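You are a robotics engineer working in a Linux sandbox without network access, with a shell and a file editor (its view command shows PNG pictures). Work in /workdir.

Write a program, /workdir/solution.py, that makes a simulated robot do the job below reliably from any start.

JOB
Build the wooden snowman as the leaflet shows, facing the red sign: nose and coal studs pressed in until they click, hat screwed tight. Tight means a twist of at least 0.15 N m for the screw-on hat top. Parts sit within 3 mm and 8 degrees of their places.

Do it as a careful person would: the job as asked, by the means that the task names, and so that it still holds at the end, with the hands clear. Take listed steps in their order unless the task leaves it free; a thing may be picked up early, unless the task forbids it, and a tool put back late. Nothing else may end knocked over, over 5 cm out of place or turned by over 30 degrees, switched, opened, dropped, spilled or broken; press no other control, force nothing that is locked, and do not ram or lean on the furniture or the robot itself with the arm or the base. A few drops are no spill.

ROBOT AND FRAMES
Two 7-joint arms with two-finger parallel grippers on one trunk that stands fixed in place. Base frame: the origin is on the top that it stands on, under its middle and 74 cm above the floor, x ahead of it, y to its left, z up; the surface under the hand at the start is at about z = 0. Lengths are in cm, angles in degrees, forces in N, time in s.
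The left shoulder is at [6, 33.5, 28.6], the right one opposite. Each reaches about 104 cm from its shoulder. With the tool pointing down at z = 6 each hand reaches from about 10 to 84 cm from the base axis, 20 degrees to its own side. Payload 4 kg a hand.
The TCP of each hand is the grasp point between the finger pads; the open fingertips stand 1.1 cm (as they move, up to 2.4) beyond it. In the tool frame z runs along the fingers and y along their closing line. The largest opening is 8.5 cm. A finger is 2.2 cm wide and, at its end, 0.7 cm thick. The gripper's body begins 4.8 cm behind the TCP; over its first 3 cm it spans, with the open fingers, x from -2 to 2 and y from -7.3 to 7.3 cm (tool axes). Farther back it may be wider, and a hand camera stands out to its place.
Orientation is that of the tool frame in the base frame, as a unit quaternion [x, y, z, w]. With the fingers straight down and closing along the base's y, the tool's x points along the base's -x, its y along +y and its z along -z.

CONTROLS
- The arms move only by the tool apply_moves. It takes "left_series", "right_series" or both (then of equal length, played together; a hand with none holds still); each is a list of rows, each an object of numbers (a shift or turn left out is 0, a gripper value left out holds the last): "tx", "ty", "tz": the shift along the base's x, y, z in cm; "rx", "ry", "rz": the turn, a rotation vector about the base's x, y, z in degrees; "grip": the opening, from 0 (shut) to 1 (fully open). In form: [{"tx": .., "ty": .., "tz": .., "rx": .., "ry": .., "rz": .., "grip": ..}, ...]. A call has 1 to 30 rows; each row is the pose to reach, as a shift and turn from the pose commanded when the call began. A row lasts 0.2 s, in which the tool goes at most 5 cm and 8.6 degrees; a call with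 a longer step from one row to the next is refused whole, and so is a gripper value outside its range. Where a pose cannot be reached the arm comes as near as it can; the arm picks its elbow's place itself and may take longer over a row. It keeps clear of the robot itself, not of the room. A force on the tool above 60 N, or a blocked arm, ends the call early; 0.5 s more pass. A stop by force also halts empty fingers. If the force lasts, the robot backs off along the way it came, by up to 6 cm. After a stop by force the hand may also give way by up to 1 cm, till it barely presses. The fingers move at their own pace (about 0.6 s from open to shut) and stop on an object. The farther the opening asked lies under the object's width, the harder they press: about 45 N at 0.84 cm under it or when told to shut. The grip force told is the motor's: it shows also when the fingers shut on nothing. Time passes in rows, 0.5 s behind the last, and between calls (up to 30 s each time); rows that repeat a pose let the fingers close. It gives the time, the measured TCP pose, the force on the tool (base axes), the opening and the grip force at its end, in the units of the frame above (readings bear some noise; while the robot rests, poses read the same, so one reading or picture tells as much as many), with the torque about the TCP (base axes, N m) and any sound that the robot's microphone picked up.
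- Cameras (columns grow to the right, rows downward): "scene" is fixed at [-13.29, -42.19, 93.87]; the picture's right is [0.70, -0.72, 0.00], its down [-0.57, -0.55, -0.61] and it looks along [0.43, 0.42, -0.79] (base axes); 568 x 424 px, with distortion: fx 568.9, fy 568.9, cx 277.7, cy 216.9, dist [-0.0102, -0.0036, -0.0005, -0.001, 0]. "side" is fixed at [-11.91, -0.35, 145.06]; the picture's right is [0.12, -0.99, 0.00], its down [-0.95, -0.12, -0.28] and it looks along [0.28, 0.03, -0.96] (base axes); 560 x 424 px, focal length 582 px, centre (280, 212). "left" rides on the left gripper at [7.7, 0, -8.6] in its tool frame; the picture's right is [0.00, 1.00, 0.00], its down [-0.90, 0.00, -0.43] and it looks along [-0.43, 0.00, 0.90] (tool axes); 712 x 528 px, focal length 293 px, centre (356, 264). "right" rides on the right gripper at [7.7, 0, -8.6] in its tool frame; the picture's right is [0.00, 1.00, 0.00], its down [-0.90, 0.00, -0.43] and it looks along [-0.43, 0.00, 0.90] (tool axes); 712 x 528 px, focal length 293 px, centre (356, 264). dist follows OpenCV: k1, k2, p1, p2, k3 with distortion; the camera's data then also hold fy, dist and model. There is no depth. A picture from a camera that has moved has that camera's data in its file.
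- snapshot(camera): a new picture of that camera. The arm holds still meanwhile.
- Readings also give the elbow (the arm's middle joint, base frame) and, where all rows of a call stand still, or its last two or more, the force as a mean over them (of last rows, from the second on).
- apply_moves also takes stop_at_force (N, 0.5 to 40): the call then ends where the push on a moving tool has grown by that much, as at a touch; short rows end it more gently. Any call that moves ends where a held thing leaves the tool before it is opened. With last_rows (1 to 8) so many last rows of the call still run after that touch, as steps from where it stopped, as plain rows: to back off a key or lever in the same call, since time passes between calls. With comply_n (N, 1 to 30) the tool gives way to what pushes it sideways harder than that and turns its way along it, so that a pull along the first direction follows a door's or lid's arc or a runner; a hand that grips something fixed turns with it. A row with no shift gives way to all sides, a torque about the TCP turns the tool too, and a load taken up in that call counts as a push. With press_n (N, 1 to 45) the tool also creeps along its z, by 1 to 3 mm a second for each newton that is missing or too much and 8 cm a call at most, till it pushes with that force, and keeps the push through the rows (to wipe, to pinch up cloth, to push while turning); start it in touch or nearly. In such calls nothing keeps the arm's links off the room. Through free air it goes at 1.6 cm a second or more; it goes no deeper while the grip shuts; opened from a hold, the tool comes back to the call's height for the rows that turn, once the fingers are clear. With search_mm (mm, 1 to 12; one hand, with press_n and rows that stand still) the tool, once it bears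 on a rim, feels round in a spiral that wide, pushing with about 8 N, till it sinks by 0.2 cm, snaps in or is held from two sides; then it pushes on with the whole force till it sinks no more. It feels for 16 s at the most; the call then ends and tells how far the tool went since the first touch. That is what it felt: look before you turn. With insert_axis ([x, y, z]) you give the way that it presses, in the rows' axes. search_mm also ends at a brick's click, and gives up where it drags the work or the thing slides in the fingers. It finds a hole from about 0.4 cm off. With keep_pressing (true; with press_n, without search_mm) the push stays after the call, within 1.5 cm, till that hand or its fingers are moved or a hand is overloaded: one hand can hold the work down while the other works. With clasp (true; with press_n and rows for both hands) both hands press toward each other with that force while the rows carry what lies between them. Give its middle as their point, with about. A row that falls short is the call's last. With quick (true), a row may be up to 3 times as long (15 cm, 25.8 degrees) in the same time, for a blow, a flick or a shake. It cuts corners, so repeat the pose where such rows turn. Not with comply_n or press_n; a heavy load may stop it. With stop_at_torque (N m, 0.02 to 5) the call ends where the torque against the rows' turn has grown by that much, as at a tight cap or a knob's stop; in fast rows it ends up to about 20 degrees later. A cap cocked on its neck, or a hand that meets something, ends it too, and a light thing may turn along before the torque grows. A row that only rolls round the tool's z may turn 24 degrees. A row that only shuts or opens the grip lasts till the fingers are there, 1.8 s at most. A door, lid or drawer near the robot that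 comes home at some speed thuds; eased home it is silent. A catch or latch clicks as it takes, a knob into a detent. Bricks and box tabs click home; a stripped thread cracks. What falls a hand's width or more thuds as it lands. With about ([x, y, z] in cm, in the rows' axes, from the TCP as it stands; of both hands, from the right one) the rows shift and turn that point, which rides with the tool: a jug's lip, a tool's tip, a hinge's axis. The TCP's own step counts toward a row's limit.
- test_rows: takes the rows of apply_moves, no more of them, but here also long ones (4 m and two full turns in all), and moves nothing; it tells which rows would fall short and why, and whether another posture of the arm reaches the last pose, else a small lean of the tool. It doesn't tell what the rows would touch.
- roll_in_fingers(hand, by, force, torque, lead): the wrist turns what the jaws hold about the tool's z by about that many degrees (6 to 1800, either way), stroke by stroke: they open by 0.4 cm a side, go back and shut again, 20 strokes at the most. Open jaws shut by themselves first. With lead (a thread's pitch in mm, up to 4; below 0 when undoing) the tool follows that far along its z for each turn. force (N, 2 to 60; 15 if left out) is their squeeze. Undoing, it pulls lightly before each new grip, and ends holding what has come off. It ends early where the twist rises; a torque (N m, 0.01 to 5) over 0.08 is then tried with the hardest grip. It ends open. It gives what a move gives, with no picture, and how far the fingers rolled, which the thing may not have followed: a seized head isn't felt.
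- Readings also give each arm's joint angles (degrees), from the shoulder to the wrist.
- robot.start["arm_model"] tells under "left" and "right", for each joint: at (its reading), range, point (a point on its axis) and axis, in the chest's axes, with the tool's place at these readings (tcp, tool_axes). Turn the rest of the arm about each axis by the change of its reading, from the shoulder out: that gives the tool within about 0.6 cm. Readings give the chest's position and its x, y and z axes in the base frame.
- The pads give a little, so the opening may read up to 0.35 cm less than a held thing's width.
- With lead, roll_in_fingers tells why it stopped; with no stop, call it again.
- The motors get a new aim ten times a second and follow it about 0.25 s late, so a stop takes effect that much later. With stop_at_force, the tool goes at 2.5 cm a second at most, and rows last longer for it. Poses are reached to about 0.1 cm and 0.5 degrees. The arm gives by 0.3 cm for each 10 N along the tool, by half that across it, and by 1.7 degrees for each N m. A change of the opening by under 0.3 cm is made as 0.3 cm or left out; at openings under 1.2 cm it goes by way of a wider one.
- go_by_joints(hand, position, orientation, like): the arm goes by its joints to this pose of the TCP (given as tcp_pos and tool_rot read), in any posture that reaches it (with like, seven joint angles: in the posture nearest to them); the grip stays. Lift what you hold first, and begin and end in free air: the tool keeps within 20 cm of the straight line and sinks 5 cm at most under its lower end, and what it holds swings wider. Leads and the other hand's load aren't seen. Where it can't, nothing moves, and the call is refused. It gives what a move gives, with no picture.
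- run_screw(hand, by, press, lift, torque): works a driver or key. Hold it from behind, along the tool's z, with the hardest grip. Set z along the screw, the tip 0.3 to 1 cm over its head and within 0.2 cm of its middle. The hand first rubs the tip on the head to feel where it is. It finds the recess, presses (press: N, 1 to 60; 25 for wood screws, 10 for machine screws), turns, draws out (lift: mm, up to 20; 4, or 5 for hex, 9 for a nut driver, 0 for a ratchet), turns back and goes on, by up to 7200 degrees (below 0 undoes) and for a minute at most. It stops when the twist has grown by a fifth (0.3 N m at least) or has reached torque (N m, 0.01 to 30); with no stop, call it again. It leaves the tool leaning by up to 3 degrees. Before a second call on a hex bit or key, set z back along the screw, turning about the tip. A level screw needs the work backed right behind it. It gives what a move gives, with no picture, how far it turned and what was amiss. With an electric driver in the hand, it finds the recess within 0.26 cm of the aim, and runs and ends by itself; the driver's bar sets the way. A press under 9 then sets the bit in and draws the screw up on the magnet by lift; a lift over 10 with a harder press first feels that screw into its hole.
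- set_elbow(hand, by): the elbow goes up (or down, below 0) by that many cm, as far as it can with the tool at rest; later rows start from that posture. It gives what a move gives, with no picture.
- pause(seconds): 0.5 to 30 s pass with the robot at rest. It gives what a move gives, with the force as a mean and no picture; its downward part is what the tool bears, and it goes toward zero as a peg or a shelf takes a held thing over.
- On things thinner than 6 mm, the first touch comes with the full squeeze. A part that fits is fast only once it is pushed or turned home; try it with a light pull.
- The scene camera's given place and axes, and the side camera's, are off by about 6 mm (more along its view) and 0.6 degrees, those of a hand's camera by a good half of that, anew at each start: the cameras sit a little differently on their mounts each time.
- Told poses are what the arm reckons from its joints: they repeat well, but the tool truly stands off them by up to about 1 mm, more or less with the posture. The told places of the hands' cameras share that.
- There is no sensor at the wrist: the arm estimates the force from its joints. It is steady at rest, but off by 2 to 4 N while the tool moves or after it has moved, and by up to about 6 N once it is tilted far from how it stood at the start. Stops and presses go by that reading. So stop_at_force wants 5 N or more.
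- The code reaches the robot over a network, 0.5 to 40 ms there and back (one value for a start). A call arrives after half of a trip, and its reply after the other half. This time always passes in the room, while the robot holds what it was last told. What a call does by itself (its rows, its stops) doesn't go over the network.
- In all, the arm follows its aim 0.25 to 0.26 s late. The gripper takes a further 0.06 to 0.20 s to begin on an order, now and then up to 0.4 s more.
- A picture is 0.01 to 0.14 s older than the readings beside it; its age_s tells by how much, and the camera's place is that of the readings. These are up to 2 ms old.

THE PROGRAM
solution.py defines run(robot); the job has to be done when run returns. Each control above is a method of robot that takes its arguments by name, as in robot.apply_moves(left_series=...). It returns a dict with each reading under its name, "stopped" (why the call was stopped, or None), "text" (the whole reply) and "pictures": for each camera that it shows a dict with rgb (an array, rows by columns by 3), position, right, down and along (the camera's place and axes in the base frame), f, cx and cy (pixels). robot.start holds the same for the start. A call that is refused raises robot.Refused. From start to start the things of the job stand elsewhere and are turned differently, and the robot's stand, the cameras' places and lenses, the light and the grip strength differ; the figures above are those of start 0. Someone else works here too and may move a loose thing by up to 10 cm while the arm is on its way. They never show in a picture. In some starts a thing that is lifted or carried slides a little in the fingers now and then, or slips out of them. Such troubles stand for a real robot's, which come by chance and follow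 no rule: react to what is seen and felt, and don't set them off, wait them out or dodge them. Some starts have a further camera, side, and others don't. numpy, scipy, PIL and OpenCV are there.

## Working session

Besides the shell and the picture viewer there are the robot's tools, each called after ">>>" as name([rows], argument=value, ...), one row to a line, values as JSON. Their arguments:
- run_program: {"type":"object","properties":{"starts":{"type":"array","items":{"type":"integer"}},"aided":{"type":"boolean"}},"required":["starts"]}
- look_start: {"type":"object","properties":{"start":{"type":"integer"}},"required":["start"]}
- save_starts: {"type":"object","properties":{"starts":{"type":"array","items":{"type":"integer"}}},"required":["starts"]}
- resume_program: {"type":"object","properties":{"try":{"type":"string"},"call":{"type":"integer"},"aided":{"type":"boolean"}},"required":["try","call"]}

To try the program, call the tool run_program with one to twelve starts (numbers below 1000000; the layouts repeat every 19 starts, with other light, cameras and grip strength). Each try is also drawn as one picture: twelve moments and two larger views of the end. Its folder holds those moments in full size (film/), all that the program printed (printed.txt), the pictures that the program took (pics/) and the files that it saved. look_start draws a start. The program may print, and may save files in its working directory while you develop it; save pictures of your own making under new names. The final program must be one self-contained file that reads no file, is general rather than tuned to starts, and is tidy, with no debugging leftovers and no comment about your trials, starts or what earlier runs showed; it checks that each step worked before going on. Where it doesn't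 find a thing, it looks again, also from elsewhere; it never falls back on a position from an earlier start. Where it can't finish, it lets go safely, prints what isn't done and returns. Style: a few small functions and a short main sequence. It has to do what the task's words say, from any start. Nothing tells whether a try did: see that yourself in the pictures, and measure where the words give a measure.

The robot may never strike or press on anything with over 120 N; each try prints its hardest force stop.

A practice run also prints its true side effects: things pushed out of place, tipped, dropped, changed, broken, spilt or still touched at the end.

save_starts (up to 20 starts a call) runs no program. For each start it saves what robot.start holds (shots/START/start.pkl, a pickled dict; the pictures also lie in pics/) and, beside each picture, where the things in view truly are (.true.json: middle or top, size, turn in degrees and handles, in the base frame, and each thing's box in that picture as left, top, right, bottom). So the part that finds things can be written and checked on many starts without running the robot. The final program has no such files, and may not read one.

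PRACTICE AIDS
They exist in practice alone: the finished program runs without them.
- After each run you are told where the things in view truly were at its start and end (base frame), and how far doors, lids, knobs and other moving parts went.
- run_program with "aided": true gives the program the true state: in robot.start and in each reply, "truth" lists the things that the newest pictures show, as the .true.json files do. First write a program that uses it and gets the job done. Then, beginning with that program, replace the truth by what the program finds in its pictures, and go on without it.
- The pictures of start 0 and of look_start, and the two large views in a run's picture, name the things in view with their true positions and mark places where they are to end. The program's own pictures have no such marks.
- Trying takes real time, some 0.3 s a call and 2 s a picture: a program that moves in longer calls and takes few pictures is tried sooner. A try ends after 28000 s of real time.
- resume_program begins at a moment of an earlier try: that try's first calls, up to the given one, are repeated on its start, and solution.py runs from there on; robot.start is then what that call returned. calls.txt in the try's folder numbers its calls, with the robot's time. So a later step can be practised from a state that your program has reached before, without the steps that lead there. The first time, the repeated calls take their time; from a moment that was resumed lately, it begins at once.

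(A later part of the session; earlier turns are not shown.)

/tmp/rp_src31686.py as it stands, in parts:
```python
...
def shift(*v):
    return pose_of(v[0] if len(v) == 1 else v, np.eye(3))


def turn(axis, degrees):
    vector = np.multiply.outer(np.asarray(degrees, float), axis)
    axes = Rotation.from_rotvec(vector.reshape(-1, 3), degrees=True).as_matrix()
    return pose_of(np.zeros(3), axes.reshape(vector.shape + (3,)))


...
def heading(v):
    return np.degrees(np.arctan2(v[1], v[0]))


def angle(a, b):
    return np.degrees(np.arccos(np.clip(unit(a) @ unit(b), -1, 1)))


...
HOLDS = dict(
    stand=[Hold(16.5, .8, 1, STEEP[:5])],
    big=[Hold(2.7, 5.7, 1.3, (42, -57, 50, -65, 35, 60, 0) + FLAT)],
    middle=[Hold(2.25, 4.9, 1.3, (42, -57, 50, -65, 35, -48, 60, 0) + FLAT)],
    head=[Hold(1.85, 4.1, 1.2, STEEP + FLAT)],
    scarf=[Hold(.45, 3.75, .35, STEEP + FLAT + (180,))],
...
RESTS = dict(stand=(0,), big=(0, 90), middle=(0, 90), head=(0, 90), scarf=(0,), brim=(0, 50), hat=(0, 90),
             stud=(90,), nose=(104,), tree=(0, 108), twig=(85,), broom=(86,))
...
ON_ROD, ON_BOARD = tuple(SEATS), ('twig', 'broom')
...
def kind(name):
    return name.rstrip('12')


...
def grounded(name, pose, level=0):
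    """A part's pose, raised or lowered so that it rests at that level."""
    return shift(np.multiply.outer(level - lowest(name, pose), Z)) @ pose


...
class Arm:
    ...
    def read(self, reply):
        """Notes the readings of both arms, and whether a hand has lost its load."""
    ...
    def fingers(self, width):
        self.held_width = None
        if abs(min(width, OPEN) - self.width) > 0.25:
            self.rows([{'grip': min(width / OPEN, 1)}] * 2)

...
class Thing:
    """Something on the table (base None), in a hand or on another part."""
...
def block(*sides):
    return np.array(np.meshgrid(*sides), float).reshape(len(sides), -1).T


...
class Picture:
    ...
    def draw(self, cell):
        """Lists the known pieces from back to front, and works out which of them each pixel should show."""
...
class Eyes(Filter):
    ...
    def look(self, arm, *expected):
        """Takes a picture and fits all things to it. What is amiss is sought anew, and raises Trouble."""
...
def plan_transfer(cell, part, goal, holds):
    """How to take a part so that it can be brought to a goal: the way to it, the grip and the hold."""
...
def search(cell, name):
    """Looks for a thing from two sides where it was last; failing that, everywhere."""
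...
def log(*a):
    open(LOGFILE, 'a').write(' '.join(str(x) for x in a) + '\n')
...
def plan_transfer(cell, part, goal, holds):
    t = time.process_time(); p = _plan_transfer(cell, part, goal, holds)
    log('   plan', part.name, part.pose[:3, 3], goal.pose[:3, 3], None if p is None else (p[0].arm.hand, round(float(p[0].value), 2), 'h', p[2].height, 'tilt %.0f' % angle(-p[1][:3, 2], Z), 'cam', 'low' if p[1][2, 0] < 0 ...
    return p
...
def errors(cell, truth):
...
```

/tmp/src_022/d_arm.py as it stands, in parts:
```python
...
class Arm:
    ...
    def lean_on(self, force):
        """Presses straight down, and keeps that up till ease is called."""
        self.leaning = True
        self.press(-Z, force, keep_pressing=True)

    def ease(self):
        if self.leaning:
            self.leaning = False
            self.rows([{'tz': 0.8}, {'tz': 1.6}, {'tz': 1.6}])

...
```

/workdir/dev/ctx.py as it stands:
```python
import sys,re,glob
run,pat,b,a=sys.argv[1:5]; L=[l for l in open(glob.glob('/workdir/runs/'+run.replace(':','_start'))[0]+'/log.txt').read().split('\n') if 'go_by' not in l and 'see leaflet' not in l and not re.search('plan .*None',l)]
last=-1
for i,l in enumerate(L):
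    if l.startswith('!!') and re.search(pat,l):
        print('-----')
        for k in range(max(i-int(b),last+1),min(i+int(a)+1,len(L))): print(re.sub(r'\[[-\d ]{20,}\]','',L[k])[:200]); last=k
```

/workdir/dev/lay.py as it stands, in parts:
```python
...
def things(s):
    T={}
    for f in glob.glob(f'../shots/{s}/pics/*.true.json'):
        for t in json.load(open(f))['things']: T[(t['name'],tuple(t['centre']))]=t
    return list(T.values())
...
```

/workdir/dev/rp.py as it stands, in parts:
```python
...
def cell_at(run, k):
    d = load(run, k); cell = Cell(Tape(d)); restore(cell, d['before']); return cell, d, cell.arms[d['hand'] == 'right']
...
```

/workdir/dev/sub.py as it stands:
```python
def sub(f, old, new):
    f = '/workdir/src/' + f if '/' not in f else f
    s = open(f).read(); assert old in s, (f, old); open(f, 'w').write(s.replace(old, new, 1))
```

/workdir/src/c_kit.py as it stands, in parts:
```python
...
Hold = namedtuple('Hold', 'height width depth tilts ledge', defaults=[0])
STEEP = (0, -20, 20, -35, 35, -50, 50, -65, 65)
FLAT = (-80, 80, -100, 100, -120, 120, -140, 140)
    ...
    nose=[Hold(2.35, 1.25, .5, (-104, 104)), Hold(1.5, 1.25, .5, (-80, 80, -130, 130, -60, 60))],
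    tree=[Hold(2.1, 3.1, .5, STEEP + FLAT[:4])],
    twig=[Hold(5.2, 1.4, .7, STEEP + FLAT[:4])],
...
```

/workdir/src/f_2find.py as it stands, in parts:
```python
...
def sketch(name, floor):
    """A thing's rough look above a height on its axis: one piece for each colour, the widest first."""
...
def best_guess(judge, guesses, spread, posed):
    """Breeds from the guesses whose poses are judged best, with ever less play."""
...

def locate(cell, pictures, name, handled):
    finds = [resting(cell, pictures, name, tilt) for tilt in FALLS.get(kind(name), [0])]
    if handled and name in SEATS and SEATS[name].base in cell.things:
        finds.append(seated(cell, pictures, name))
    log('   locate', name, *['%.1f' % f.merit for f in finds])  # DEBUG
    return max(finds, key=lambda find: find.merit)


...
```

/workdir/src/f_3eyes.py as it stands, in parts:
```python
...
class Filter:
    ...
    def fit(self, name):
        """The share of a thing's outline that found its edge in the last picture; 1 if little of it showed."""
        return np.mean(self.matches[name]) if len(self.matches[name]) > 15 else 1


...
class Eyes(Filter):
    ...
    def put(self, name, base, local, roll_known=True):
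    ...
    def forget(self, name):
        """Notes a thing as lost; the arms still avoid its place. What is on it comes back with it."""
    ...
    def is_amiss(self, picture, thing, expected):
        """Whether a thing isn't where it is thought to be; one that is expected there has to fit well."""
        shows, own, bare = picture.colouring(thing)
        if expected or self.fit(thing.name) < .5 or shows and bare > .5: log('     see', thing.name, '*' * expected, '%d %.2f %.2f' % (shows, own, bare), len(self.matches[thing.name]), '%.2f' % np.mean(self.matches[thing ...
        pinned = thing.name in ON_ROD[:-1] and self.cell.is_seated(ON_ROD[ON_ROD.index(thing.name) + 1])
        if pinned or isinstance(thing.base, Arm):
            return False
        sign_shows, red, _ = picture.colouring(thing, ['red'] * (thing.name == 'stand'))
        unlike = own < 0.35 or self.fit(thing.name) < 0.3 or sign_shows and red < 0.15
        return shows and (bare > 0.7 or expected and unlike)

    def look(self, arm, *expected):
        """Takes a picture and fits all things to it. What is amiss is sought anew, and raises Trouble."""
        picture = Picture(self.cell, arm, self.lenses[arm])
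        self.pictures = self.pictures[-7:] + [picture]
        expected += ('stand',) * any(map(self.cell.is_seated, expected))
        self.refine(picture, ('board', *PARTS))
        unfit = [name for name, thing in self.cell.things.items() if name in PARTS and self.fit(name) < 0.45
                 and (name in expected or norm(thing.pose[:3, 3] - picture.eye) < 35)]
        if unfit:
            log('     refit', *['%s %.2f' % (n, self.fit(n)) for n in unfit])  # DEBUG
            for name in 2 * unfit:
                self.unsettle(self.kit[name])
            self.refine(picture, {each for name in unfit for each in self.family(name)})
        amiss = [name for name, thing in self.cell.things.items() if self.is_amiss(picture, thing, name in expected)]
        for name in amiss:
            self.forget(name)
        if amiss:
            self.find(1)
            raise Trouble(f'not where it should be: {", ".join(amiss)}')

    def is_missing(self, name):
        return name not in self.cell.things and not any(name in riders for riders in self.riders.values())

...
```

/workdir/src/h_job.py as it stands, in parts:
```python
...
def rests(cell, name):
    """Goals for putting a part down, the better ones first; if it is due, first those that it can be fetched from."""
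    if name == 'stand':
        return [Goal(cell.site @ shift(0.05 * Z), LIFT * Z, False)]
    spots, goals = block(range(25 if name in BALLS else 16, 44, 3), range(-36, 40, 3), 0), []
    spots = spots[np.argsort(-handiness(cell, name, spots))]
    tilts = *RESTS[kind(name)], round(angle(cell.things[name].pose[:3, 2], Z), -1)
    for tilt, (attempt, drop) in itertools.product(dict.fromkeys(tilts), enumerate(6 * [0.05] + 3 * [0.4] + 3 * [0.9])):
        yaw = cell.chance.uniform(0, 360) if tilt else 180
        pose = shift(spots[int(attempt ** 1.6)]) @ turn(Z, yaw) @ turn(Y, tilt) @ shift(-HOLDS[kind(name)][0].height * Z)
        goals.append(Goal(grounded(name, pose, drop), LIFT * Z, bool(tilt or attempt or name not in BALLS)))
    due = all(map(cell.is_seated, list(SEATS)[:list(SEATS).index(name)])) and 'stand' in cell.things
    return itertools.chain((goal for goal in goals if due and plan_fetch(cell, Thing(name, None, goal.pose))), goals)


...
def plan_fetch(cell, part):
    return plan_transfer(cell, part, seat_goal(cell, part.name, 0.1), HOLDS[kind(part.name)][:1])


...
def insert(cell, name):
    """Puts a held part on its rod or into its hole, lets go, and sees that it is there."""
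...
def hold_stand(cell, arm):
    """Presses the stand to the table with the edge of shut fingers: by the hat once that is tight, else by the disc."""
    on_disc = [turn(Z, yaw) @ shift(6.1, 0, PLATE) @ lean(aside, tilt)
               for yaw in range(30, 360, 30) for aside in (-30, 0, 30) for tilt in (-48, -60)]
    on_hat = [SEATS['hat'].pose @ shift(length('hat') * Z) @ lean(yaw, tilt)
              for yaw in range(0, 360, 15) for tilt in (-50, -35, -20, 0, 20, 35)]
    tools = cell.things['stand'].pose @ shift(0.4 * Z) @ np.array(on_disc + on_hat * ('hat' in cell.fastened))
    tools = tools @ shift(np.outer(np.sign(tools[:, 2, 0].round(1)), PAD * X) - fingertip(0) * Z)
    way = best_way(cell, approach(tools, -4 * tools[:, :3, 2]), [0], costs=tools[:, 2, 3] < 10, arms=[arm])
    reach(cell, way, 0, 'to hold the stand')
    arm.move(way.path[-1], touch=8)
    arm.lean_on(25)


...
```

```bash
cd /workdir; export OMP_NUM_THREADS=1; (cd dev; python t29.py 027 | cut -c1-220); python dev/ctx.py 027:329 'did not click' 14 6
```

```text
312 stud1 !S   [0.04 0.11 0.06] 1.5     F [-4. -1. 24.] z [-0.1 -0.6 -0.8] moved (array([0., 0., 0.]), 0.0) err [ 0.14 -0.07 -0.02]-1 
312 stud2 .P   [ 0.01 -0.08  0.08] 0.3  F [-2. -1. 25.] z [-0.1 -0.8 -0.6] moved (array([0., 0., 0.]), 0.0) err [-0.03  0.04  0.04]0 
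312 nose  !S   [ 0.07 -0.   -0.21] 3.5  F [-6. -3. 24.] z [ 0.2 -0.3 -0.9] moved (array([0.2, 0. , 0. ]), 0.0) err [ 0.19  0.01 -0.09]1 ['[ 0.1   0.1  -0.01]-2']
312 nose  !S   [ 0.08  0.   -0.24] 1.2  F [-0. -7. 18.] z [-0.4  0.4 -0.8] moved (array([0.2, 0.2, 0. ]), 0.0) err [ 0.13  0.09 -0.11]0 
312 twig1 .    [ 0.02  0.02 -0.  ] 0.3  F [-5.  3. 24.] z [-0.3  0.1 -0.9] moved (array([0., 0., 0.]), 0.0) err [0.03 0.02 0.  ]1 
312 twig2 .    [ 0.02 -0.02  0.01] 0.2  F [-1. -7. 16.] z [-0.3  0.5 -0.8] moved (array([0.1, 0. , 0. ]), 0.0) err [ 0.02  0.05 -0.03]-0 
313 stud1 .P   [ 0.06 -0.06  0.11] 0.9  F [-3.  3. 20.] z [ 0.1 -0.6 -0.8] moved (array([0.1, 0. , 0. ]), 0.0) err [ 0.09 -0.09  0.02]1 
313 stud2 .P   [ 0.01 -0.1   0.01] 0.9  F [-5.  2. 22.] z [-0.1 -0.6 -0.8] moved (array([0.1, 0. , 0. ]), 0.0) err [ 0.08  0.08 -0.05]0 
313 nose  .P   [ 0.02 -0.03 -0.15] 0.9  F [-6.  5. 22.] z [ 0.3 -0.2 -0.9] moved (array([0.1, 0. , 0. ]), -1.0) err [ 0.21  0.05 -0.07]1 
313 twig1 .    [-0.01 -0.03 -0.04] 0.1  F [-3.  1. 25.] z [-0.6 -0.  -0.8] moved (array([0., 0., 0.]), 0.0) err [-0.03  0.05 -0.04]-0 
313 twig2 .    [-0.01 -0.    0.02] 0.3  F [-1. -3. 20.] z [-0.4  0.4 -0.8] moved (array([0., 0., 0.]), 0.0) err [ 0.05 -0.03 -0.02]-1 
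314 stud1 .P   [ 0.01 -0.02  0.09] 0.1  F [-6. -1. 26.] z [ 0.  -0.3 -0.9] moved (array([0., 0., 0.]), 0.0) err [ 0.04  0.04 -0.06]-3 
314 stud2 .P   [0.07 0.02 0.15] 0.6     F [-2.  2. 24.] z [-0.2 -0.5 -0.8] moved (array([0., 0., 0.]), 0.0) err [ 0.05 -0.12 -0.  ]1 
314 nose  .P   [ 0.07  0.08 -0.09] 0.1  F [-3.  1. 25.] z [-0.4 -0.4 -0.8] moved (array([0., 0., 0.]), 0.0) err [ 0.25  0.11 -0.16]1 
314 twig1 .    [-0.01 -0.02  0.01] 0.3  F [-4.  3. 21.] z [ 0. -0. -1.] moved (array([0., 0., 0.]), 0.0) err [-0.06  0.05 -0.01]-0 
314 twig2 .    [0.06 0.05 0.07] 0.2     F [-8. -4. 22.] z [-0.2  0.5 -0.8] moved (array([0., 0., 0.]), 0.0) err [ 0.11  0.   -0.05]-1 
315 stud1 .P   [-0.   -0.01  0.15] 0.6  F [-5.  2. 26.] z [ 0.1 -0.3 -0.9] moved (array([0., 0., 0.]), 0.0) err [-0.01  0.03 -0.02]0 
315 stud2 .P   [ 0.04 -0.04  0.14] 0.2  F [-7.  3. 26.] z [ 0.1 -0.3 -0.9] moved (array([0., 0., 0.]), 0.0) err [ 0.11  0.26 -0.08]4 
315 nose  .P   [ 0.05 -0.05  0.33] 0.2  F [-4.  4. 22.] z [ 0.  0. -1.] moved (array([0., 0., 0.]), 0.0) err [ 0.08 -0.   -0.05]-1 
315 twig1 .    [ 0.   -0.03 -0.01] 0.1  F [-5.  1. 24.] z [ 0.  0. -1.] moved (array([0., 0., 0.]), 0.0) err [-0.03  0.14 -0.08]1 
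315 twig2 .    [-0.01  0.01  0.04] 0.1  F [-2. -5. 21.] z [-0.3  0.7 -0.6] moved (array([0., 0., 0.]), 0.0) err [ 0.09 -0.02 -0.03]-1 
318 stud1 .P   [0.04 0.06 0.04] 0.5     F [-1.  3. 22.] z [-0.4 -0.6 -0.6] moved (array([0., 0., 0.]), 0.0) err [ 0.14 -0.07 -0.02]-1 
318 stud2 .P   [0.03 0.02 0.08] 0.7     F [-9.  2. 23.] z [ 0.2 -0.3 -0.9] moved (array([0., 0., 0.]), 0.0) err [ 0.05 -0.06 -0.05]0 
318 nose  !S   [ 0.    0.14 -0.32] 2.6  F [-4. -7. 21.] z [-0.1  0.6 -0.8] moved (array([0.3, 0.1, 0. ]), 1.0) err [ 0.16 -0.04 -0.03]-0 ['[ 0.18  0.06 -0.03]-1']
318 nose  .P   [-0.02  0.    0.04] 0.5  F [-4. -6. 20.] z [-0.4  0.4 -0.8] moved (array([0., 0., 0.]), 0.0) err [0.09 0.02 0.01]-1 
324 stud1 !S   [ 0.18  0.16 -0.43] 3.3  F [ 0. -3. 19.] z [-0.1 -0.6 -0.8] moved (array([0.3, 0. , 0. ]), 2.0) err [ 0.06 -0.08 -0.  ]-1 ['[0.06 0.01 0.06]2']
324 stud1 !S   [-0.02  0.11  0.11] 1.1  F [ 0.  1. 19.] z [-0.5 -0.6 -0.6] moved (array([0., 0., 0.]), 0.0) err [ 0.01 -0.09 -0.02]-1 
324 stud2 .P   [ 0.04 -0.02  0.1 ] 0.6  F [-3. -0. 25.] z [ 0.1 -0.6 -0.8] moved (array([0., 0., 0.]), 0.0) err [-0.01 -0.04 -0.02]-0 
324 nose  .P   [ 0.04 -0.01  0.1 ] 0.4  F [-4. -1. 26.] z [ 0.1 -0.6 -0.8] moved (array([0. , 0.1, 0. ]), 0.0) err [ 0.08  0.06 -0.04]0 
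324 twig1 .    [ 0.08  0.02 -0.01] 0.4  F [ 0.  0. 22.] z [-0.5 -0.2 -0.8] moved (array([0., 0., 0.]), 0.0) err [-0.01  0.11 -0.07]0 
324 twig2 .    [ 0.02 -0.02  0.03] 0.2  F [-4. -4. 20.] z [-0.2  0.5 -0.8] moved (array([0., 0., 0.]), 0.0) err [ 0.02 -0.02 -0.06]0 
325 stud1 .P   [ 0.04 -0.01  0.11] 0.7  F [-6.  2. 24.] z [ 0.  -0.6 -0.8] moved (array([0., 0., 0.]), 0.0) err [-0.01 -0.1  -0.04]0 
325 stud2 .P   [ 0.01 -0.04  0.12] 0.5  F [-5.  0. 22.] z [-0.2 -0.5 -0.8] moved (array([0.1, 0. , 0. ]), 0.0) err [-0.1  -0.02 -0.01]1 
325 nose  .P   [ 0.04 -0.04  0.1 ] 0.3  F [-7.  2. 22.] z [ 0.1 -0.3 -0.9] moved (array([ 0.1, -0.1,  0. ]), 0.0) err [-0.02 -0.03 -0.08]0 
325 twig1 .    [0.01 0.01 0.04] 0.2     F [-3.  4. 22.] z [-0.  0. -1.] moved (array([0., 0., 0.]), 0.0) err [ 0.01 -0.05  0.01]-0 
325 twig2 .    [0.05 0.06 0.06] 0.2     F [-3. -4. 21.] z [-0.3  0.5 -0.8] moved (array([0., 0., 0.]), 0.0) err [-0.05 -0.03  0.03]-1 
326 stud1 .P   [0.05 0.02 0.09] 1.0     F [-4.  2. 22.] z [-0.2 -0.5 -0.8] moved (array([0.1, 0. , 0. ]), 0.0) err [ 0.04 -0.05 -0.04]-1 
326 stud2 .P   [0.05 0.01 0.09] 0.9     F [-5.  4. 23.] z [ 0.  0. -1.] moved (array([0., 0., 0.]), 0.0) err [0.03 0.04 0.  ]1 
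326 nose  !S   [ 0.06  0.66 -0.36] 2.3  F [-7.  0. 20.] z [ 0.  -0.3 -0.9] moved (array([ 0.5, -0.3,  0. ]), 5.0) err [ 0.13 -0.06 -0.08]0 ['[ 0.17  0.04 -0.08]1']
326 nose  !S   [ 0.02  0.52 -0.23] 1.4  F [-8.  3. 22.] z [ 0.2 -0.3 -0.9] moved (array([ 0.3, -0.3,  0. ]), 3.0) err [ 0.14  0.01 -0.07]1 ['[ 0.27 -0.09 -0.03]1']
326 nose  !S   [0.01 0.08 0.09] 2.4     F [-6.  3. 22.] z [ 0.2 -0.3 -0.9] moved (array([0., 0., 0.]), 0.0) err [ 0.21 -0.13 -0.04]0 
326 twig1 .    [-0.02 -0.02  0.03] 0.2  F [-4.  2. 21.] z [-0.6 -0.1 -0.8] moved (array([0., 0., 0.]), 0.0) err [ 0.12  0.05 -0.08]-0 
326 twig2 .    [-0.04  0.03  0.02] 0.2  F [-1. -4. 16.] z [-0.4  0.4 -0.8] moved (array([0., 0., 0.]), 0.0) err [ 0.11 -0.04 -0.12]-0 
327 stud1 .P   [-0.02 -0.01  0.1 ] 0.7  F [-2.  1. 19.] z [-0.5 -0.3 -0.8] moved (array([0., 0., 0.]), 0.0) err [-0.08  0.01  0.05]-1 
327 stud2 !S   [ 0.06  0.44 -0.52] 2.5  F [-6.  1. 24.] z [ 0.  -0.3 -0.9] moved (array([ 0.6, -0.3,  0. ]), 5.0) err [ 0.04  0.16 -0.02]1 ['[ 0.16 -0.1   0.05]0']
327 stud2 !S   [-0.03  0.02  0.1 ] 1.4  F [-8.  2. 23.] z [ 0.1 -0.3 -0.9] moved (array([0. , 0.1, 0. ]), -1.0) err [-0.06 -0.14  0.04]-1 
327 nose  !S   [ 0.07  0.03 -0.01] 1.5  F [-5.  2. 26.] z [-0.1 -0.6 -0.8] moved (array([0., 0., 0.]), 0.0) err [ 0.18  0.02 -0.07]1 
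327 twig1 .    [ 0.02 -0.02  0.05] 0.2  F [-6.  1. 24.] z [-0.1 -0.3 -0.9] moved (array([0., 0., 0.]), 0.0) err [-0.05 -0.11  0.02]-0 
327 twig2 .    [0.07 0.02 0.04] 0.2     F [-1. -4. 18.] z [-0.2  0.5 -0.8] moved (array([0., 0., 0.]), 0.0) err [-0.01 -0.08 -0.06]-0 
328 stud1 .P   [ 0.07 -0.03  0.07] 0.6  F [-5.  2. 23.] z [-0.1 -0.3 -0.9] moved (array([0.1, 0. , 0. ]), 0.0) err [ 0.05 -0.08 -0.08]2 
328 stud2 .P   [ 0.04 -0.    0.06] 0.3  F [-4.  5. 22.] z [ 0.1 -0.3 -0.9] moved (array([0., 0., 0.]), 0.0) err [ 0.07  0.07 -0.07]-0 
328 nose  .P   [ 0.01 -0.02  0.05] 0.9  F [-3.  4. 23.] z [-0.1 -0.3 -0.9] moved (array([0.1, 0. , 0. ]), 0.0) err [ 0.11  0.07 -0.04]0 
328 twig1 .    [ 0.06 -0.02  0.04] 0.4  F [-6.  5. 23.] z [-0.  0. -1.] moved (array([0., 0., 0.]), 0.0) err [ 0.07 -0.01  0.01]0 
328 twig2 .    [ 0.04 -0.03  0.09] 0.1  F [-4. -5. 23.] z [ 0.1  0.6 -0.8] moved (array([0., 0., 0.]), 0.0) err [ 0.05 -0.   -0.06]-0 
329 stud1 !S   [ 0.23 -0.19 -0.34] 2.1  F [-1.  1. 19.] z [-0.4 -0.5 -0.8] moved (array([0.1, 0. , 0. ]), 0.0) err [ 0.09 -0.04 -0.06]-1 ['[ 0.09 -0.02  0.  ]-5']
329 stud1 !S   [-0.01 -0.    0.2 ] 1.9  F [-5. -0. 22.] z [-0.2 -0.3 -0.9] moved (array([0.1, 0. , 0. ]), 0.0) err [ 0.13 -0.02 -0.  ]-4 
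329 stud2 .P   [ 0.03 -0.03  0.1 ] 0.8  F [-5.  0. 23.] z [ 0.1 -0.6 -0.8] moved (array([0., 0., 0.]), 0.0) err [ 0.08  0.03 -0.06]1 
329 nose  .P   [ 0.05 -0.05 -0.04] 0.3  F [-4. -0. 23.] z [ 0.1 -0.6 -0.8] moved (array([0., 0., 0.]), 0.0) err [ 0.23  0.12 -0.06]-1 
329 twig1 .    [ 0.   -0.    0.07] 0.3  F [-4.  2. 23.] z [-0.  -0.3 -0.9] moved (array([0., 0., 0.]), 0.0) err [ 0.02 -0.06 -0.03]-0 
329 twig2 .    [ 0.04 -0.03  0.03] 0.3  F [-2. -8. 18.] z [-0.1  0.8 -0.6] moved (array([0.1, 0. , 0. ]), 0.0) err [ 0.02 -0.   -0.05]-0 
330 stud1 !S   [ 0.1   0.03 -0.13] 2.0  F [ 1. -1. 22.] z [-0.1 -0.8 -0.6] moved (array([0.2, 0. , 0. ]), 1.0) err [ 0.07 -0.05  0.02]1 
330 stud2 .P   [ 0.04 -0.05  0.07] 0.7  F [-5. -1. 25.] z [-0.1 -0.6 -0.8] moved (array([0., 0., 0.]), 0.0) err [ 0.03 -0.01 -0.06]0 
330 nose  .P   [-0.03  0.02 -0.14] 0.4  F [-5. -2. 22.] z [ 0.2 -0.3 -0.9] moved (array([0., 0., 0.]), 0.0) err [ 0.26 -0.01  0.01]0 
330 twig1 .    [-0.04  0.03  0.04] 0.1  F [-5.  1. 25.] z [ 0.3 -0.  -0.9] moved (array([0., 0., 0.]), 0.0) err [ 0.06  0.01 -0.05]-0 
330 twig2 .    [0.01 0.02 0.03] 0.2     F [ 3.  4. 25.] z [-0.1 -0.8 -0.5] moved (array([0., 0., 0.]), 0.0) err [-0.03  0.1   0.05]-0 
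-----
     see stud1 * 1 0.59 0.00 31 0.94
     err stud1[ 0.22 -0.05  0.15]24
[617] 1307s apply r [32.6  14.02  6.89] F [-0.8 -2.8 -0.4] w 8.52     
[618] 1310s apply r [30.67 18.25  4.81] F [-0.7 -2.4  1. ] w 8.52  {'stop_at_force': 12}   
[619] 1311s apply r [30.72 18.16  4.86] F [-1.  -2.9  0.8] w 8.52     
[620] 1313s apply r [30.69 18.15  4.87] F [-1.9 -4.2  1.1] w 7.28     
[621] 1319s apply r [30.79 18.19  4.89] F [-0.1 -2.4  2.5] w 7.2     
[622] 1324s apply r [30.8  18.19  4.9 ] F [ 0.7 -2.1  2.8] w 7.16     
[623] 1325s apply r [30.79 18.18  4.89] F [ 1.6 -4.3 -0.5] w 8.52     
[624] 1327s apply r [33.04 13.29  7.27] F [ 0.  -1.  -1.1] w 8.52     
[625] look 94 right stud1
     see stand * 1 0.95 0.00 185 0.73
     see stud1 * 1 0.59 0.00 32 0.94
     err stud1[ 0.23 -0.02  0.16]22
!! click_in the stud did not click
>> click_in stud1
   way to press the stud in right 0.85 z [-0.38  0.83 -0.41] x [-0.17  0.37  0.91]
[626] look 95 right stud1
     see stand * 1 0.94 0.00 186 0.72
     see stud1 * 1 0.59 0.00 31 0.94
     err tree[-0.3  -0.03 -0.05]0 stud1[0.23 0.01 0.17]22
-----
[627] 1329s apply r [32.69 14.19  6.9 ] F [-0.6 -2.3  0.3] w 8.52     
[628] 1332s apply r [30.81 18.27  4.88] F [ 0.9 -2.4 -0.4] w 8.52  {'stop_at_force': 12}   
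[629] 1332s apply r [30.84 18.27  4.91] F [ 0.9 -2.4 -0.3] w 8.52     
[630] 1334s apply r [30.82 18.24  4.93] F [-0.5 -1.8  0.9] w 7.16     
[631] 1340s apply r [30.86 18.26  4.94] F [-0.4 -1.1  2.2] w 7.16     
[632] 1345s apply r [30.9  18.28  4.95] F [ 0.1 -1.   2.8] w 7.09     
[633] 1346s apply r [30.84 18.29  4.88] F [ 0.1 -1.1 -1.3] w 8.48     
[634] 1348s apply r [33.17 13.27  7.35] F [-1.2 -0.4 -1.1] w 8.48     
[635] look 96 right stud1
     see stand * 1 0.94 0.00 184 0.74
     see stud1 * 1 0.58 0.00 31 0.94
     err tree[-0.3  -0.03 -0.05]0 stud1[0.16 0.02 0.08]18
!! click_in the stud did not click
>> click_in stud1
   way to press the stud in right 0.78 z [-0.38  0.83 -0.41] x [-0.17  0.37  0.91]
[636] look 97 right stud1
     see stand * 1 0.94 0.00 184 0.76
     see stud1 * 1 0.58 0.00 29 0.93
     err tree[-0.3  -0.03 -0.05]0 stud1[0.19 0.04 0.09]17
```

```bash
cd /workdir; grep -v 'go_by\|see leaflet' runs/027_start329/log.txt | sed -E 's/\[[-0-9 ]{20,}\]//' | awk '/^\[58[0-9]\]/{p=1} /^\[655\]/{p=0} p' | cut -c1-190 | grep -v '^     see stand' | awk 'NR<=28 || NR>=62'
```

```text
[581] look 86 left big
     refit head 0.31
     see big * 1 0.84 0.00 61 0.98
     see head  1 0.81 0.00 67 0.33
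     err big[ 0.07 -0.    0.  ]1 stud1*[ 0.09 -0.02  0.  ]-5
[582] look 87 right
     err stud1*[ 0.12 -0.05  0.03]-6
[583] 1252s apply r [25.75 15.37  5.54] F [-2.1 -3.4 -0.1] w 1.36     
[584] look 88 left big
     refit head 0.40
     see big * 1 0.84 0.00 61 1.00
     see head  1 0.81 0.00 67 0.42
     err big[ 0.07 -0.    0.  ]1 stud1*[ 0.04  0.04 -0.03]-4
[585] look 89 right
     err stud1*[0.07 0.03 0.  ]-4
[586] 1253s apply r [26.27 15.68  5.54] F [-1.5 -2.   0.3] w 1.36     
[587] look 90 left big
     refit head 0.45
     see big * 1 0.84 0.00 61 1.00
     see head  1 0.80 0.00 69 0.43
     err big[ 0.07 -0.    0.  ]1 stud1*[ 0.11 -0.06 -0.01]-4
[588] look 91 right
     err stud1*[ 0.13 -0.02 -0.  ]-4
[589] 1255s apply r [26.74 15.84  5.51] F [-1.3 -2.3 -1.5] w 1.36     
>> hold_stand
   way to hold the stand left 0.92 z [-0.21 -0.27 -0.94] x [ 0.57  0.75 -0.34]
[594] 1266s apply l [30.69 19.03 22.99] F [0.5 0.7 1.9] w 0.0  {'stop_at_force': 8}   
[595] 1267s apply l [30.67 19.07 22.4 ] F [-5.2 -0.1 21.7] w 0.0  {'press_n': 25}   
     err tree[-0.3  -0.03 -0.05]0 stud1[0.23 0.01 0.17]22
[627] 1329s apply r [32.69 14.19  6.9 ] F [-0.6 -2.3  0.3] w 8.52     
[628] 1332s apply r [30.81 18.27  4.88] F [ 0.9 -2.4 -0.4] w 8.52  {'stop_at_force': 12}   
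[629] 1332s apply r [30.84 18.27  4.91] F [ 0.9 -2.4 -0.3] w 8.52     
[630] 1334s apply r [30.82 18.24  4.93] F [-0.5 -1.8  0.9] w 7.16     
[631] 1340s apply r [30.86 18.26  4.94] F [-0.4 -1.1  2.2] w 7.16     
[632] 1345s apply r [30.9  18.28  4.95] F [ 0.1 -1.   2.8] w 7.09     
[633] 1346s apply r [30.84 18.29  4.88] F [ 0.1 -1.1 -1.3] w 8.48     
[634] 1348s apply r [33.17 13.27  7.35] F [-1.2 -0.4 -1.1] w 8.48     
[635] look 96 right stud1
     see stud1 * 1 0.58 0.00 31 0.94
     err tree[-0.3  -0.03 -0.05]0 stud1[0.16 0.02 0.08]18
!! click_in the stud did not click
>> click_in stud1
   way to press the stud in right 0.78 z [-0.38  0.83 -0.41] x [-0.17  0.37  0.91]
[636] look 97 right stud1
     see stud1 * 1 0.58 0.00 29 0.93
     err tree[-0.3  -0.03 -0.05]0 stud1[0.19 0.04 0.09]17
[637] 1349s apply r [32.87 14.13  7.01] F [-0.9 -2.3 -1.9] w 8.48     
[638] 1352s apply r [30.95 18.32  4.86] F [-0.3 -3.4  1.4] w 8.48  {'stop_at_force': 12}   
[639] 1353s apply r [30.95 18.31  4.87] F [ 0.5 -4.2  0.7] w 8.48     
[640] 1354s apply r [30.93 18.3   4.88] F [ 0.1 -3.2  1.3] w 7.09     
[641] 1360s apply r [30.93 18.37  4.9 ] F [ 1.6 -2.6  1.1] w 7.05     
[642] 1366s apply r [30.94 18.35  4.95] F [ 0.2 -0.3 -2.3] w 6.68   {'heard': 'snap'}  
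[643] 1367s apply r [30.98 18.38  4.9 ] F [ 0.1 -2.5 -1. ] w 8.52     
[644] 1368s apply r [33.22 13.36  7.31] F [ 0.  -1.6 -0.5] w 8.52     
[645] look 98 right stud1
     see stud1 * 1 0.50 0.00 19 0.89
     err tree[-0.31 -0.03 -0.05]0 stud1[0.09 0.02 0.  ]-0
>> fetch stud2
   plan stud2 [ 35.14 -21.68   0.74] [29.41 18.6   9.47] ('right', 0.72, 'h', 2.3, 'tilt 91', 'cam', 'high') 0.3s
>> take stud2
   way to the stud right 0.72 z [ 0.  0. -1.] x [-0.46 -0.89 -0.  ]
[646] 1370s apply r [33.21 13.37  7.29] F [ 0.  -1.7 -0.4] w 2.76     
[651] look 99 right stud2
     see stud2 * 1 0.71 0.16 32 0.88
     err stud2[-0.03  0.03  0.03]1
[652] 1380s apply r [ 34.   -23.78   9.57] F [ 0.5 -1.4 -1.7] w 2.76     
[653] 1384s apply r [ 34.06 -23.76   2.56] F [ 0.1 -1.9 -1.1] w 2.76  {'stop_at_force': 12}   
[654] 1385s apply r [ 34.04 -23.74   2.57] F [ 0.7 -2.6 -0.3] w 2.76     
```

```bash
cd /workdir; cat > /tmp/h.py <<'E'
import re,glob
for run in sorted(glob.glob('runs/02[5-7]_*')):
    L=open(run+'/log.txt').read()
    for blk in re.split(r'\n(?=\[\d+\] )',L):
        if ' look ' not in blk.split('\n')[0]: continue
        for m in re.finditer(r'see (\w+) \*? (\d) (\S+) (\S+) (\d+) (\S+)',blk):
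            e=re.search(r' '+m[1]+r'\*(\[.*?\]-?\d+)',blk)
            if e and m[2]=='1' and float(m[3])<.3: print(run[5:],blk.split('\n')[0],m[0],e[1])
E
python /tmp/h.py
```

```text
Traceback (most recent call last):
  File "/tmp/h.py", line 3, in <module>
    L=open(run+'/log.txt').read()
      ~~~~^^^^^^^^^^^^^^^^
FileNotFoundError: [Errno 2] No such file or directory: 'runs/025_start311/log.txt'
```

```bash
cd /workdir; sed -i "s#glob.glob('runs/02\[5-7\]_\*')#[p[:-8] for p in glob.glob('runs/02[4-7]_*/log.txt')]#" /tmp/h.py; python /tmp/h.py; ls runs | tail -30 | tr '\n' ' '
```

```text
027_start325 [707] look 108 left stand see broom  1 0.07 0.71 62 0.16 [-0.49  0.61 -5.18]-8
027_start325 [710] look 110 left stand see broom  1 0.07 0.70 68 0.15 [-0.54  0.72 -5.18]-11
027_start325 [711] look 111 right see broom  1 0.07 0.00 20 0.45 [-0.25  0.35 -5.17]-10
027_start325 [713] look 112 left stand see broom  1 0.11 0.68 64 0.19 [-0.55  0.73 -5.21]-11
027_start325 [717] look 114 left see broom  1 0.27 0.53 52 0.27 [-0.67  0.79 -5.11]-9
027_start325 [729] look 115 left stand see broom  1 0.04 0.73 69 0.20 [-0.31  0.51 -5.23]-5
027_start325 [730] look 116 right see broom  1 0.02 0.00 25 0.16 [-0.36  0.91 -5.23]-5
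027_start325 [732] look 117 left stand see broom  1 0.05 0.77 72 0.19 [-0.48  1.11 -5.  ]-12
027_start325 [733] look 118 right see broom  1 0.02 0.00 23 0.17 [-0.52  1.22 -5.05]-13
027_start325 [735] look 119 left stand see broom  1 0.10 0.71 70 0.23 [-0.37  0.98 -5.11]-12
027_start325 [736] look 120 right see broom  1 0.05 0.00 20 0.25 [-0.25  0.79 -5.05]-11
027_start325 [739] look 121 left see broom  1 0.29 0.51 58 0.22 [-0.57  1.01 -4.89]-10
027_start325 [756] look 122 left stand see broom  1 0.05 0.37 79 0.34 [ 0.02  0.63 -5.05]-4
027_start325 [757] look 123 right see broom  1 0.02 0.00 21 0.14 [ 0.11  0.64 -5.08]-4
027_start325 [759] look 124 left stand see broom  1 0.11 0.36 82 0.26 [ 0.36  1.38 -4.98]-14
027_start325 [760] look 125 right see broom  1 0.04 0.00 18 0.17 [ 0.33  1.16 -4.95]-14
027_start325 [762] look 126 left stand see broom  1 0.15 0.42 78 0.29 [ 0.32  1.05 -5.09]-14
027_start325 [763] look 127 right see broom  1 0.04 0.00 19 0.26 [ 0.35  1.   -5.08]-14
027_start325 [766] look 128 left see broom  1 0.21 0.53 62 0.31 [ 0.27  1.04 -5.08]-12
022_start309 022_start310 022_start311 023_start309 024_start309 025_start311 026_start312 026_start313 026_start314 026_start315 026_start316 026_start317 026_start318 026_start319 026_start320 026_start321 026_start322 026_start323 027_start312 027_start313 027_start314 027_start315 027_start318 027_start324 027_start325 027_start326 027_start327 027_start328 027_start329 027_start330 
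```

```bash
cd /workdir/dev; export OMP_NUM_THREADS=1; cat > /tmp/e.py <<'E'
from sub import sub
sub('c_kit.py', "tree=[Hold(2.1, 3.1, .5, STEEP + FLAT[:4])]", "tree=[Hold(2.6, 3.1, .95, STEEP + FLAT[:4])]")
sub('f_2find.py', '''def locate(cell''', '''def gripped(pictures, part):
    """The best pose in the hand that the pictures offer for a part that has slid between the fingers."""
    def posed(guesses):
        return part.base.pose @ shift(guesses[:, :3]) @ turn(Y, guesses[:, 3]) @ part.local
    judge = partial(agreement, pictures, sketch(part.name, 0))
    find = best_guess(judge, block(range(-5, 6), 0, range(-6, 5), (-30, 0, 30)), (.5, 0, .5, 12), posed)
    return inv(part.base.pose) @ find.pose


def locate(cell''')
sub('f_3eyes.py', '''        if pinned or isinstance(thing.base, Arm):
            return False
''', '''        if pinned or isinstance(thing.base, Arm):
            return not pinned and shows and own < 0.15 and bare > 0.3 and self.fit(thing.name) < 0.3
''')
sub('f_3eyes.py', '''        for name in amiss:
            self.forget(name)
        if amiss:
            self.find(1)
''', '''        for name in amiss:
            self.forget(name)
            if isinstance(self.kit[name].base, Arm):
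                picture.draw(self.cell)
                self.put(name, self.kit[name].base, gripped([picture], self.kit[name]), roll_known=False)
        if amiss:
            self.find(1)
''')
E
python /tmp/e.py; cat rp.py; ./build.sh dev
```

```text
"""Replay of logged looks with the current source."""
import sys, glob, pickle, time, os, numpy as np
sys.path.insert(0, '/workdir/dev')
from PIL import Image
import vis
src = ''.join(open(f).read() + '\n' for f in sorted(glob.glob('/workdir/src/[a-z]_*.py'))) + open('/workdir/dev/log.py').read().split('_look = Eyes.look')[0]
SRC = f'/tmp/rp_src{os.getpid()}.py'; open(SRC, 'w').write(src); exec(compile(src, SRC, 'exec'))
log = print
def rundir(r): return r if '/' in r else glob.glob('/workdir/runs/' + r.replace(':', '_start'))[0]
def load(run, k):
    d = pickle.load(open(rundir(run) + '/look_%03d.pkl' % k, 'rb'))
    f = sorted((x for x in glob.glob(rundir(run) + '/pics/*.png') if not os.path.basename(x).startswith('000')), key=lambda x: int(os.path.basename(x).split('_')[0]))[k - 1:]
    p = d['reply']['pictures'][d['hand']]; assert d['hand'] in f[0]
    d['file'] = f[0]; p['rgb'] = np.array(Image.open(f[0]).convert('RGB')); return d
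class Tape:
    class Refused(Exception): pass
    def __init__(s, d): s.start = s.r = d['reply']; s.n = 0
    def snapshot(s, camera): return s.r
def cell_at(run, k):
    d = load(run, k); cell = Cell(Tape(d)); restore(cell, d['before']); return cell, d, cell.arms[d['hand'] == 'right']
def feed(cell, d):
    cell.robot.r = d['reply']
    for a in cell.arms: a.note(d['reply'])
    return cell.arms[d['hand'] == 'right']
def overlay(cell, pic, zoom=2, box=None, dots=True):
    im = cv2.resize((pic.image * pic.lens.table).clip(0, 255).astype(np.uint8), None, fx=zoom, fy=zoom, interpolation=cv2.INTER_CUBIC)
    pic.draw(cell)
    for k, p in enumerate(pic.patches[1:], 1):
        if p.thing is None or not dots: continue
        for q in pic.rim(k)[1]: cv2.circle(im, tuple((((q + .5) * zoom - .5) * 16).round().astype(int).tolist()), 12, (255, 0, 255), -1, cv2.LINE_AA, 4)
    return im[box[1] * zoom:box[3] * zoom, box[0] * zoom:box[2] * zoom] if box else im
def around(pic, point, half):
    u, v = np.clip(pic.project(np.array(point))[0], half, [712 - half, 528 - half]).astype(int); return u - half, v - half, u + half, v + half
def tiles(ims, cols):
    ims = list(ims) + [ims[0] * 0] * (-len(ims) % cols)
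    return np.vstack([np.hstack(ims[i:i + cols]) for i in range(0, len(ims), cols)])
if __name__ == '__main__':
    # rp.py run out thing half zoom cols looks...
    run, out, name, half, zoom, cols = sys.argv[1:7]; ims = []
    for k in map(int, sys.argv[7:]):
        cell, d, arm = cell_at(run, k); at = apply(cell.things[name].pose, MIDDLE.get(kind(name), 0) * Z) if name in cell.things else cell.seat(name)[:3, 3]
        pic = Picture(cell, arm, cell.eyes.lenses[arm]); cell.eyes.refine(pic, ("board", *PARTS))
        im = overlay(cell, pic, int(zoom), around(pic, at, int(half)) if int(half) else None).copy(); cv2.putText(im, str(k), (4, 18), 0, .6, (255, 255, 0), 2); ims.append(im)
    vis.save(out, tiles(ims, int(cols)))
2047 linesTraceback (most recent call last):
  File "/tmp/e.py", line 1, in <module>
    from sub import sub
ModuleNotFoundError: No module named 'sub'
```

```bash
cd /workdir/dev; export OMP_NUM_THREADS=1; PYTHONPATH=. python /tmp/e.py; cat > /tmp/t.py <<'E'
from rp import *
for k in (108,110,112,114,115,117,119):
    cell,d,arm=cell_at('027:325',k)
    try: cell.eyes.look(arm,*d['expected'])
    except Trouble as t: print(t)
    print(k, errors(cell,d['reply']['truth'])['broom'])
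E
PYTHONPATH=. python /tmp/t.py | grep -v 'see\|refit'
```

```text
Traceback (most recent call last):
  File "/tmp/t.py", line 1, in <module>
    from rp import *
  File "/workdir/dev/rp.py", line 5, in <module>
    import vis
  File "/workdir/dev/vis.py", line 1, in <module>
    import cv2,numpy as np,json
ModuleNotFoundError: No module named 'cv2'
```

```bash
cd /workdir/dev; export OMP_NUM_THREADS=1; cp /tmp/t.py t30.py; python t30.py | grep -v 'see\|refit'; grep -n 'gripped' ../src/*.py | head
```

```text
not where it should be: broom
108 (array([-0.41,  0.33, -0.02]), np.float64(-8.974389761652949))
not where it should be: broom
110 (array([ 0.69, -0.88, -0.09]), np.float64(17.63263741900737))
not where it should be: broom
112 (array([-0.35,  0.34,  0.21]), np.float64(-10.571110497746822))
114 (array([-0.7 ,  0.69, -5.08]), np.float64(-8.625746326543862))
not where it should be: broom
115 (array([ 0.46, -0.95, -0.07]), np.float64(17.445937340053877))
not where it should be: broom
117 (array([-0.17,  0.38,  0.27]), np.float64(-8.121510442955671))
not where it should be: broom
119 (array([ 0.53, -1.01, -0.15]), np.float64(19.604959012180693))
../src/c_kit.py:32:# Where a part can be gripped, and at what tilts of the tool from its axis, the better ones first.
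../src/f_2find.py:110:def gripped(pictures, part):
../src/f_3eyes.py:203:                self.put(name, self.kit[name].base, gripped([picture], self.kit[name]), roll_known=False)
../src/h_job.py:162:    raise Trouble(f'the {kind(name)} could not be gripped as it lay')
```

```bash
cd /workdir/dev; export OMP_NUM_THREADS=1; cat > /tmp/e.py <<'E'
import sys; sys.path.insert(0,'/workdir/dev')
from sub import sub
sub('h_job.py', '''    tilts = *RESTS[kind(name)], round(angle(cell.things[name].pose[:3, 2], Z), -1)
''', '''    now = round(angle(cell.things[name].pose[:3, 2], Z), -1)
    tilts = *sorted(RESTS[kind(name)], key=lambda tilt: abs(tilt - now) * (name not in ON_ROD)), now
''')
sub('h_job.py', '''    arm.lean_on(25)
''', '''    arm.lean_on(38 if way.index >= len(on_disc) else 25)
''')
sub('d_arm.py', "[{'tz': 0.8}, {'tz': 1.6}, {'tz': 1.6}]", "[{'tz': 1}, {'tz': 2}, {'tz': 2}]")
E
python /tmp/e.py; grep -n 'look .* tree\|>> \|!!' ../runs/027_start318/log.txt | tail -42 | cut -c1-60 | tr '\n' '|'; cat > t31.py <<'E'
from rp import *
log=lambda *a:None
cell,d,arm=cell_at('027:318',int(sys.argv[1]))
for a in cell.arms: a.way_out=None
rng=np.random.default_rng(0)
print(cell.things['tree'].pose[:3,3], cell.things['tree'].base)
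for i in range(14):
    pose=grounded('tree',shift(rng.uniform(16,42),rng.uniform(-36,0),0)@turn(Z,rng.uniform(0,360))@turn(Y,108))
    cell.things['tree'].local=pose; cell.things['tree'].base=None
    p=plan_fetch(cell,cell.things['tree']); 
    g=None
    if not p:
        for n,goal in enumerate(rests(cell,'tree')):
            q=plan_transfer(cell,cell.things['tree'],goal,HOLDS['tree'])
            if q: g=(n,angle(goal.pose[:3,2],Z),bool(plan_fetch(cell,Thing('tree',None,goal.pose)))); break
    print(pose[:3,3],'%.0f'%heading(pose[:3,2]),p and (p[0].arm.hand,round(p[0].value,2),angle(-p[1][:3,2],Z)),g)
E
```

```text
1384:[862] look 128 left tree|1392:>> put_down tree|1418:[891] look 129 right tree|1421:>> fetch tree|1423:>> set_aside tree|1426:>> take tree|1437:[901] look 130 right tree|1446:>> put_down tree|1470:[928] look 131 right tree|1475:!! put_down not where it should be: tree|1476:>> fetch tree|1478:>> set_aside tree|1540:>> take tree|1545:[932] look 132 right tree|1553:>> put_down tree|1567:[949] look 133 right tree|1570:>> fetch tree|1572:>> set_aside tree|1634:>> take tree|1647:[961] look 134 left tree|1655:>> put_down tree|1665:[974] look 135 left tree|1668:>> fetch tree|1670:>> set_aside tree|1673:>> take tree|1685:[985] look 136 right tree|1694:>> put_down tree|1719:[1013] look 137 right tree|1724:!! put_down not where it should be: tree|1725:>> fetch tree|1727:>> set_aside tree|1789:>> take tree|1794:[1017] look 138 right tree|1802:>> put_down tree|1819:[1037] look 139 right tree|1822:>> fetch tree|1824:>> set_aside tree|1827:>> take tree|1848:[1057] look 140 left tree|1856:>> put_down tree|1887:[1091] look 141 right tree|1890:>> clear_away|
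```

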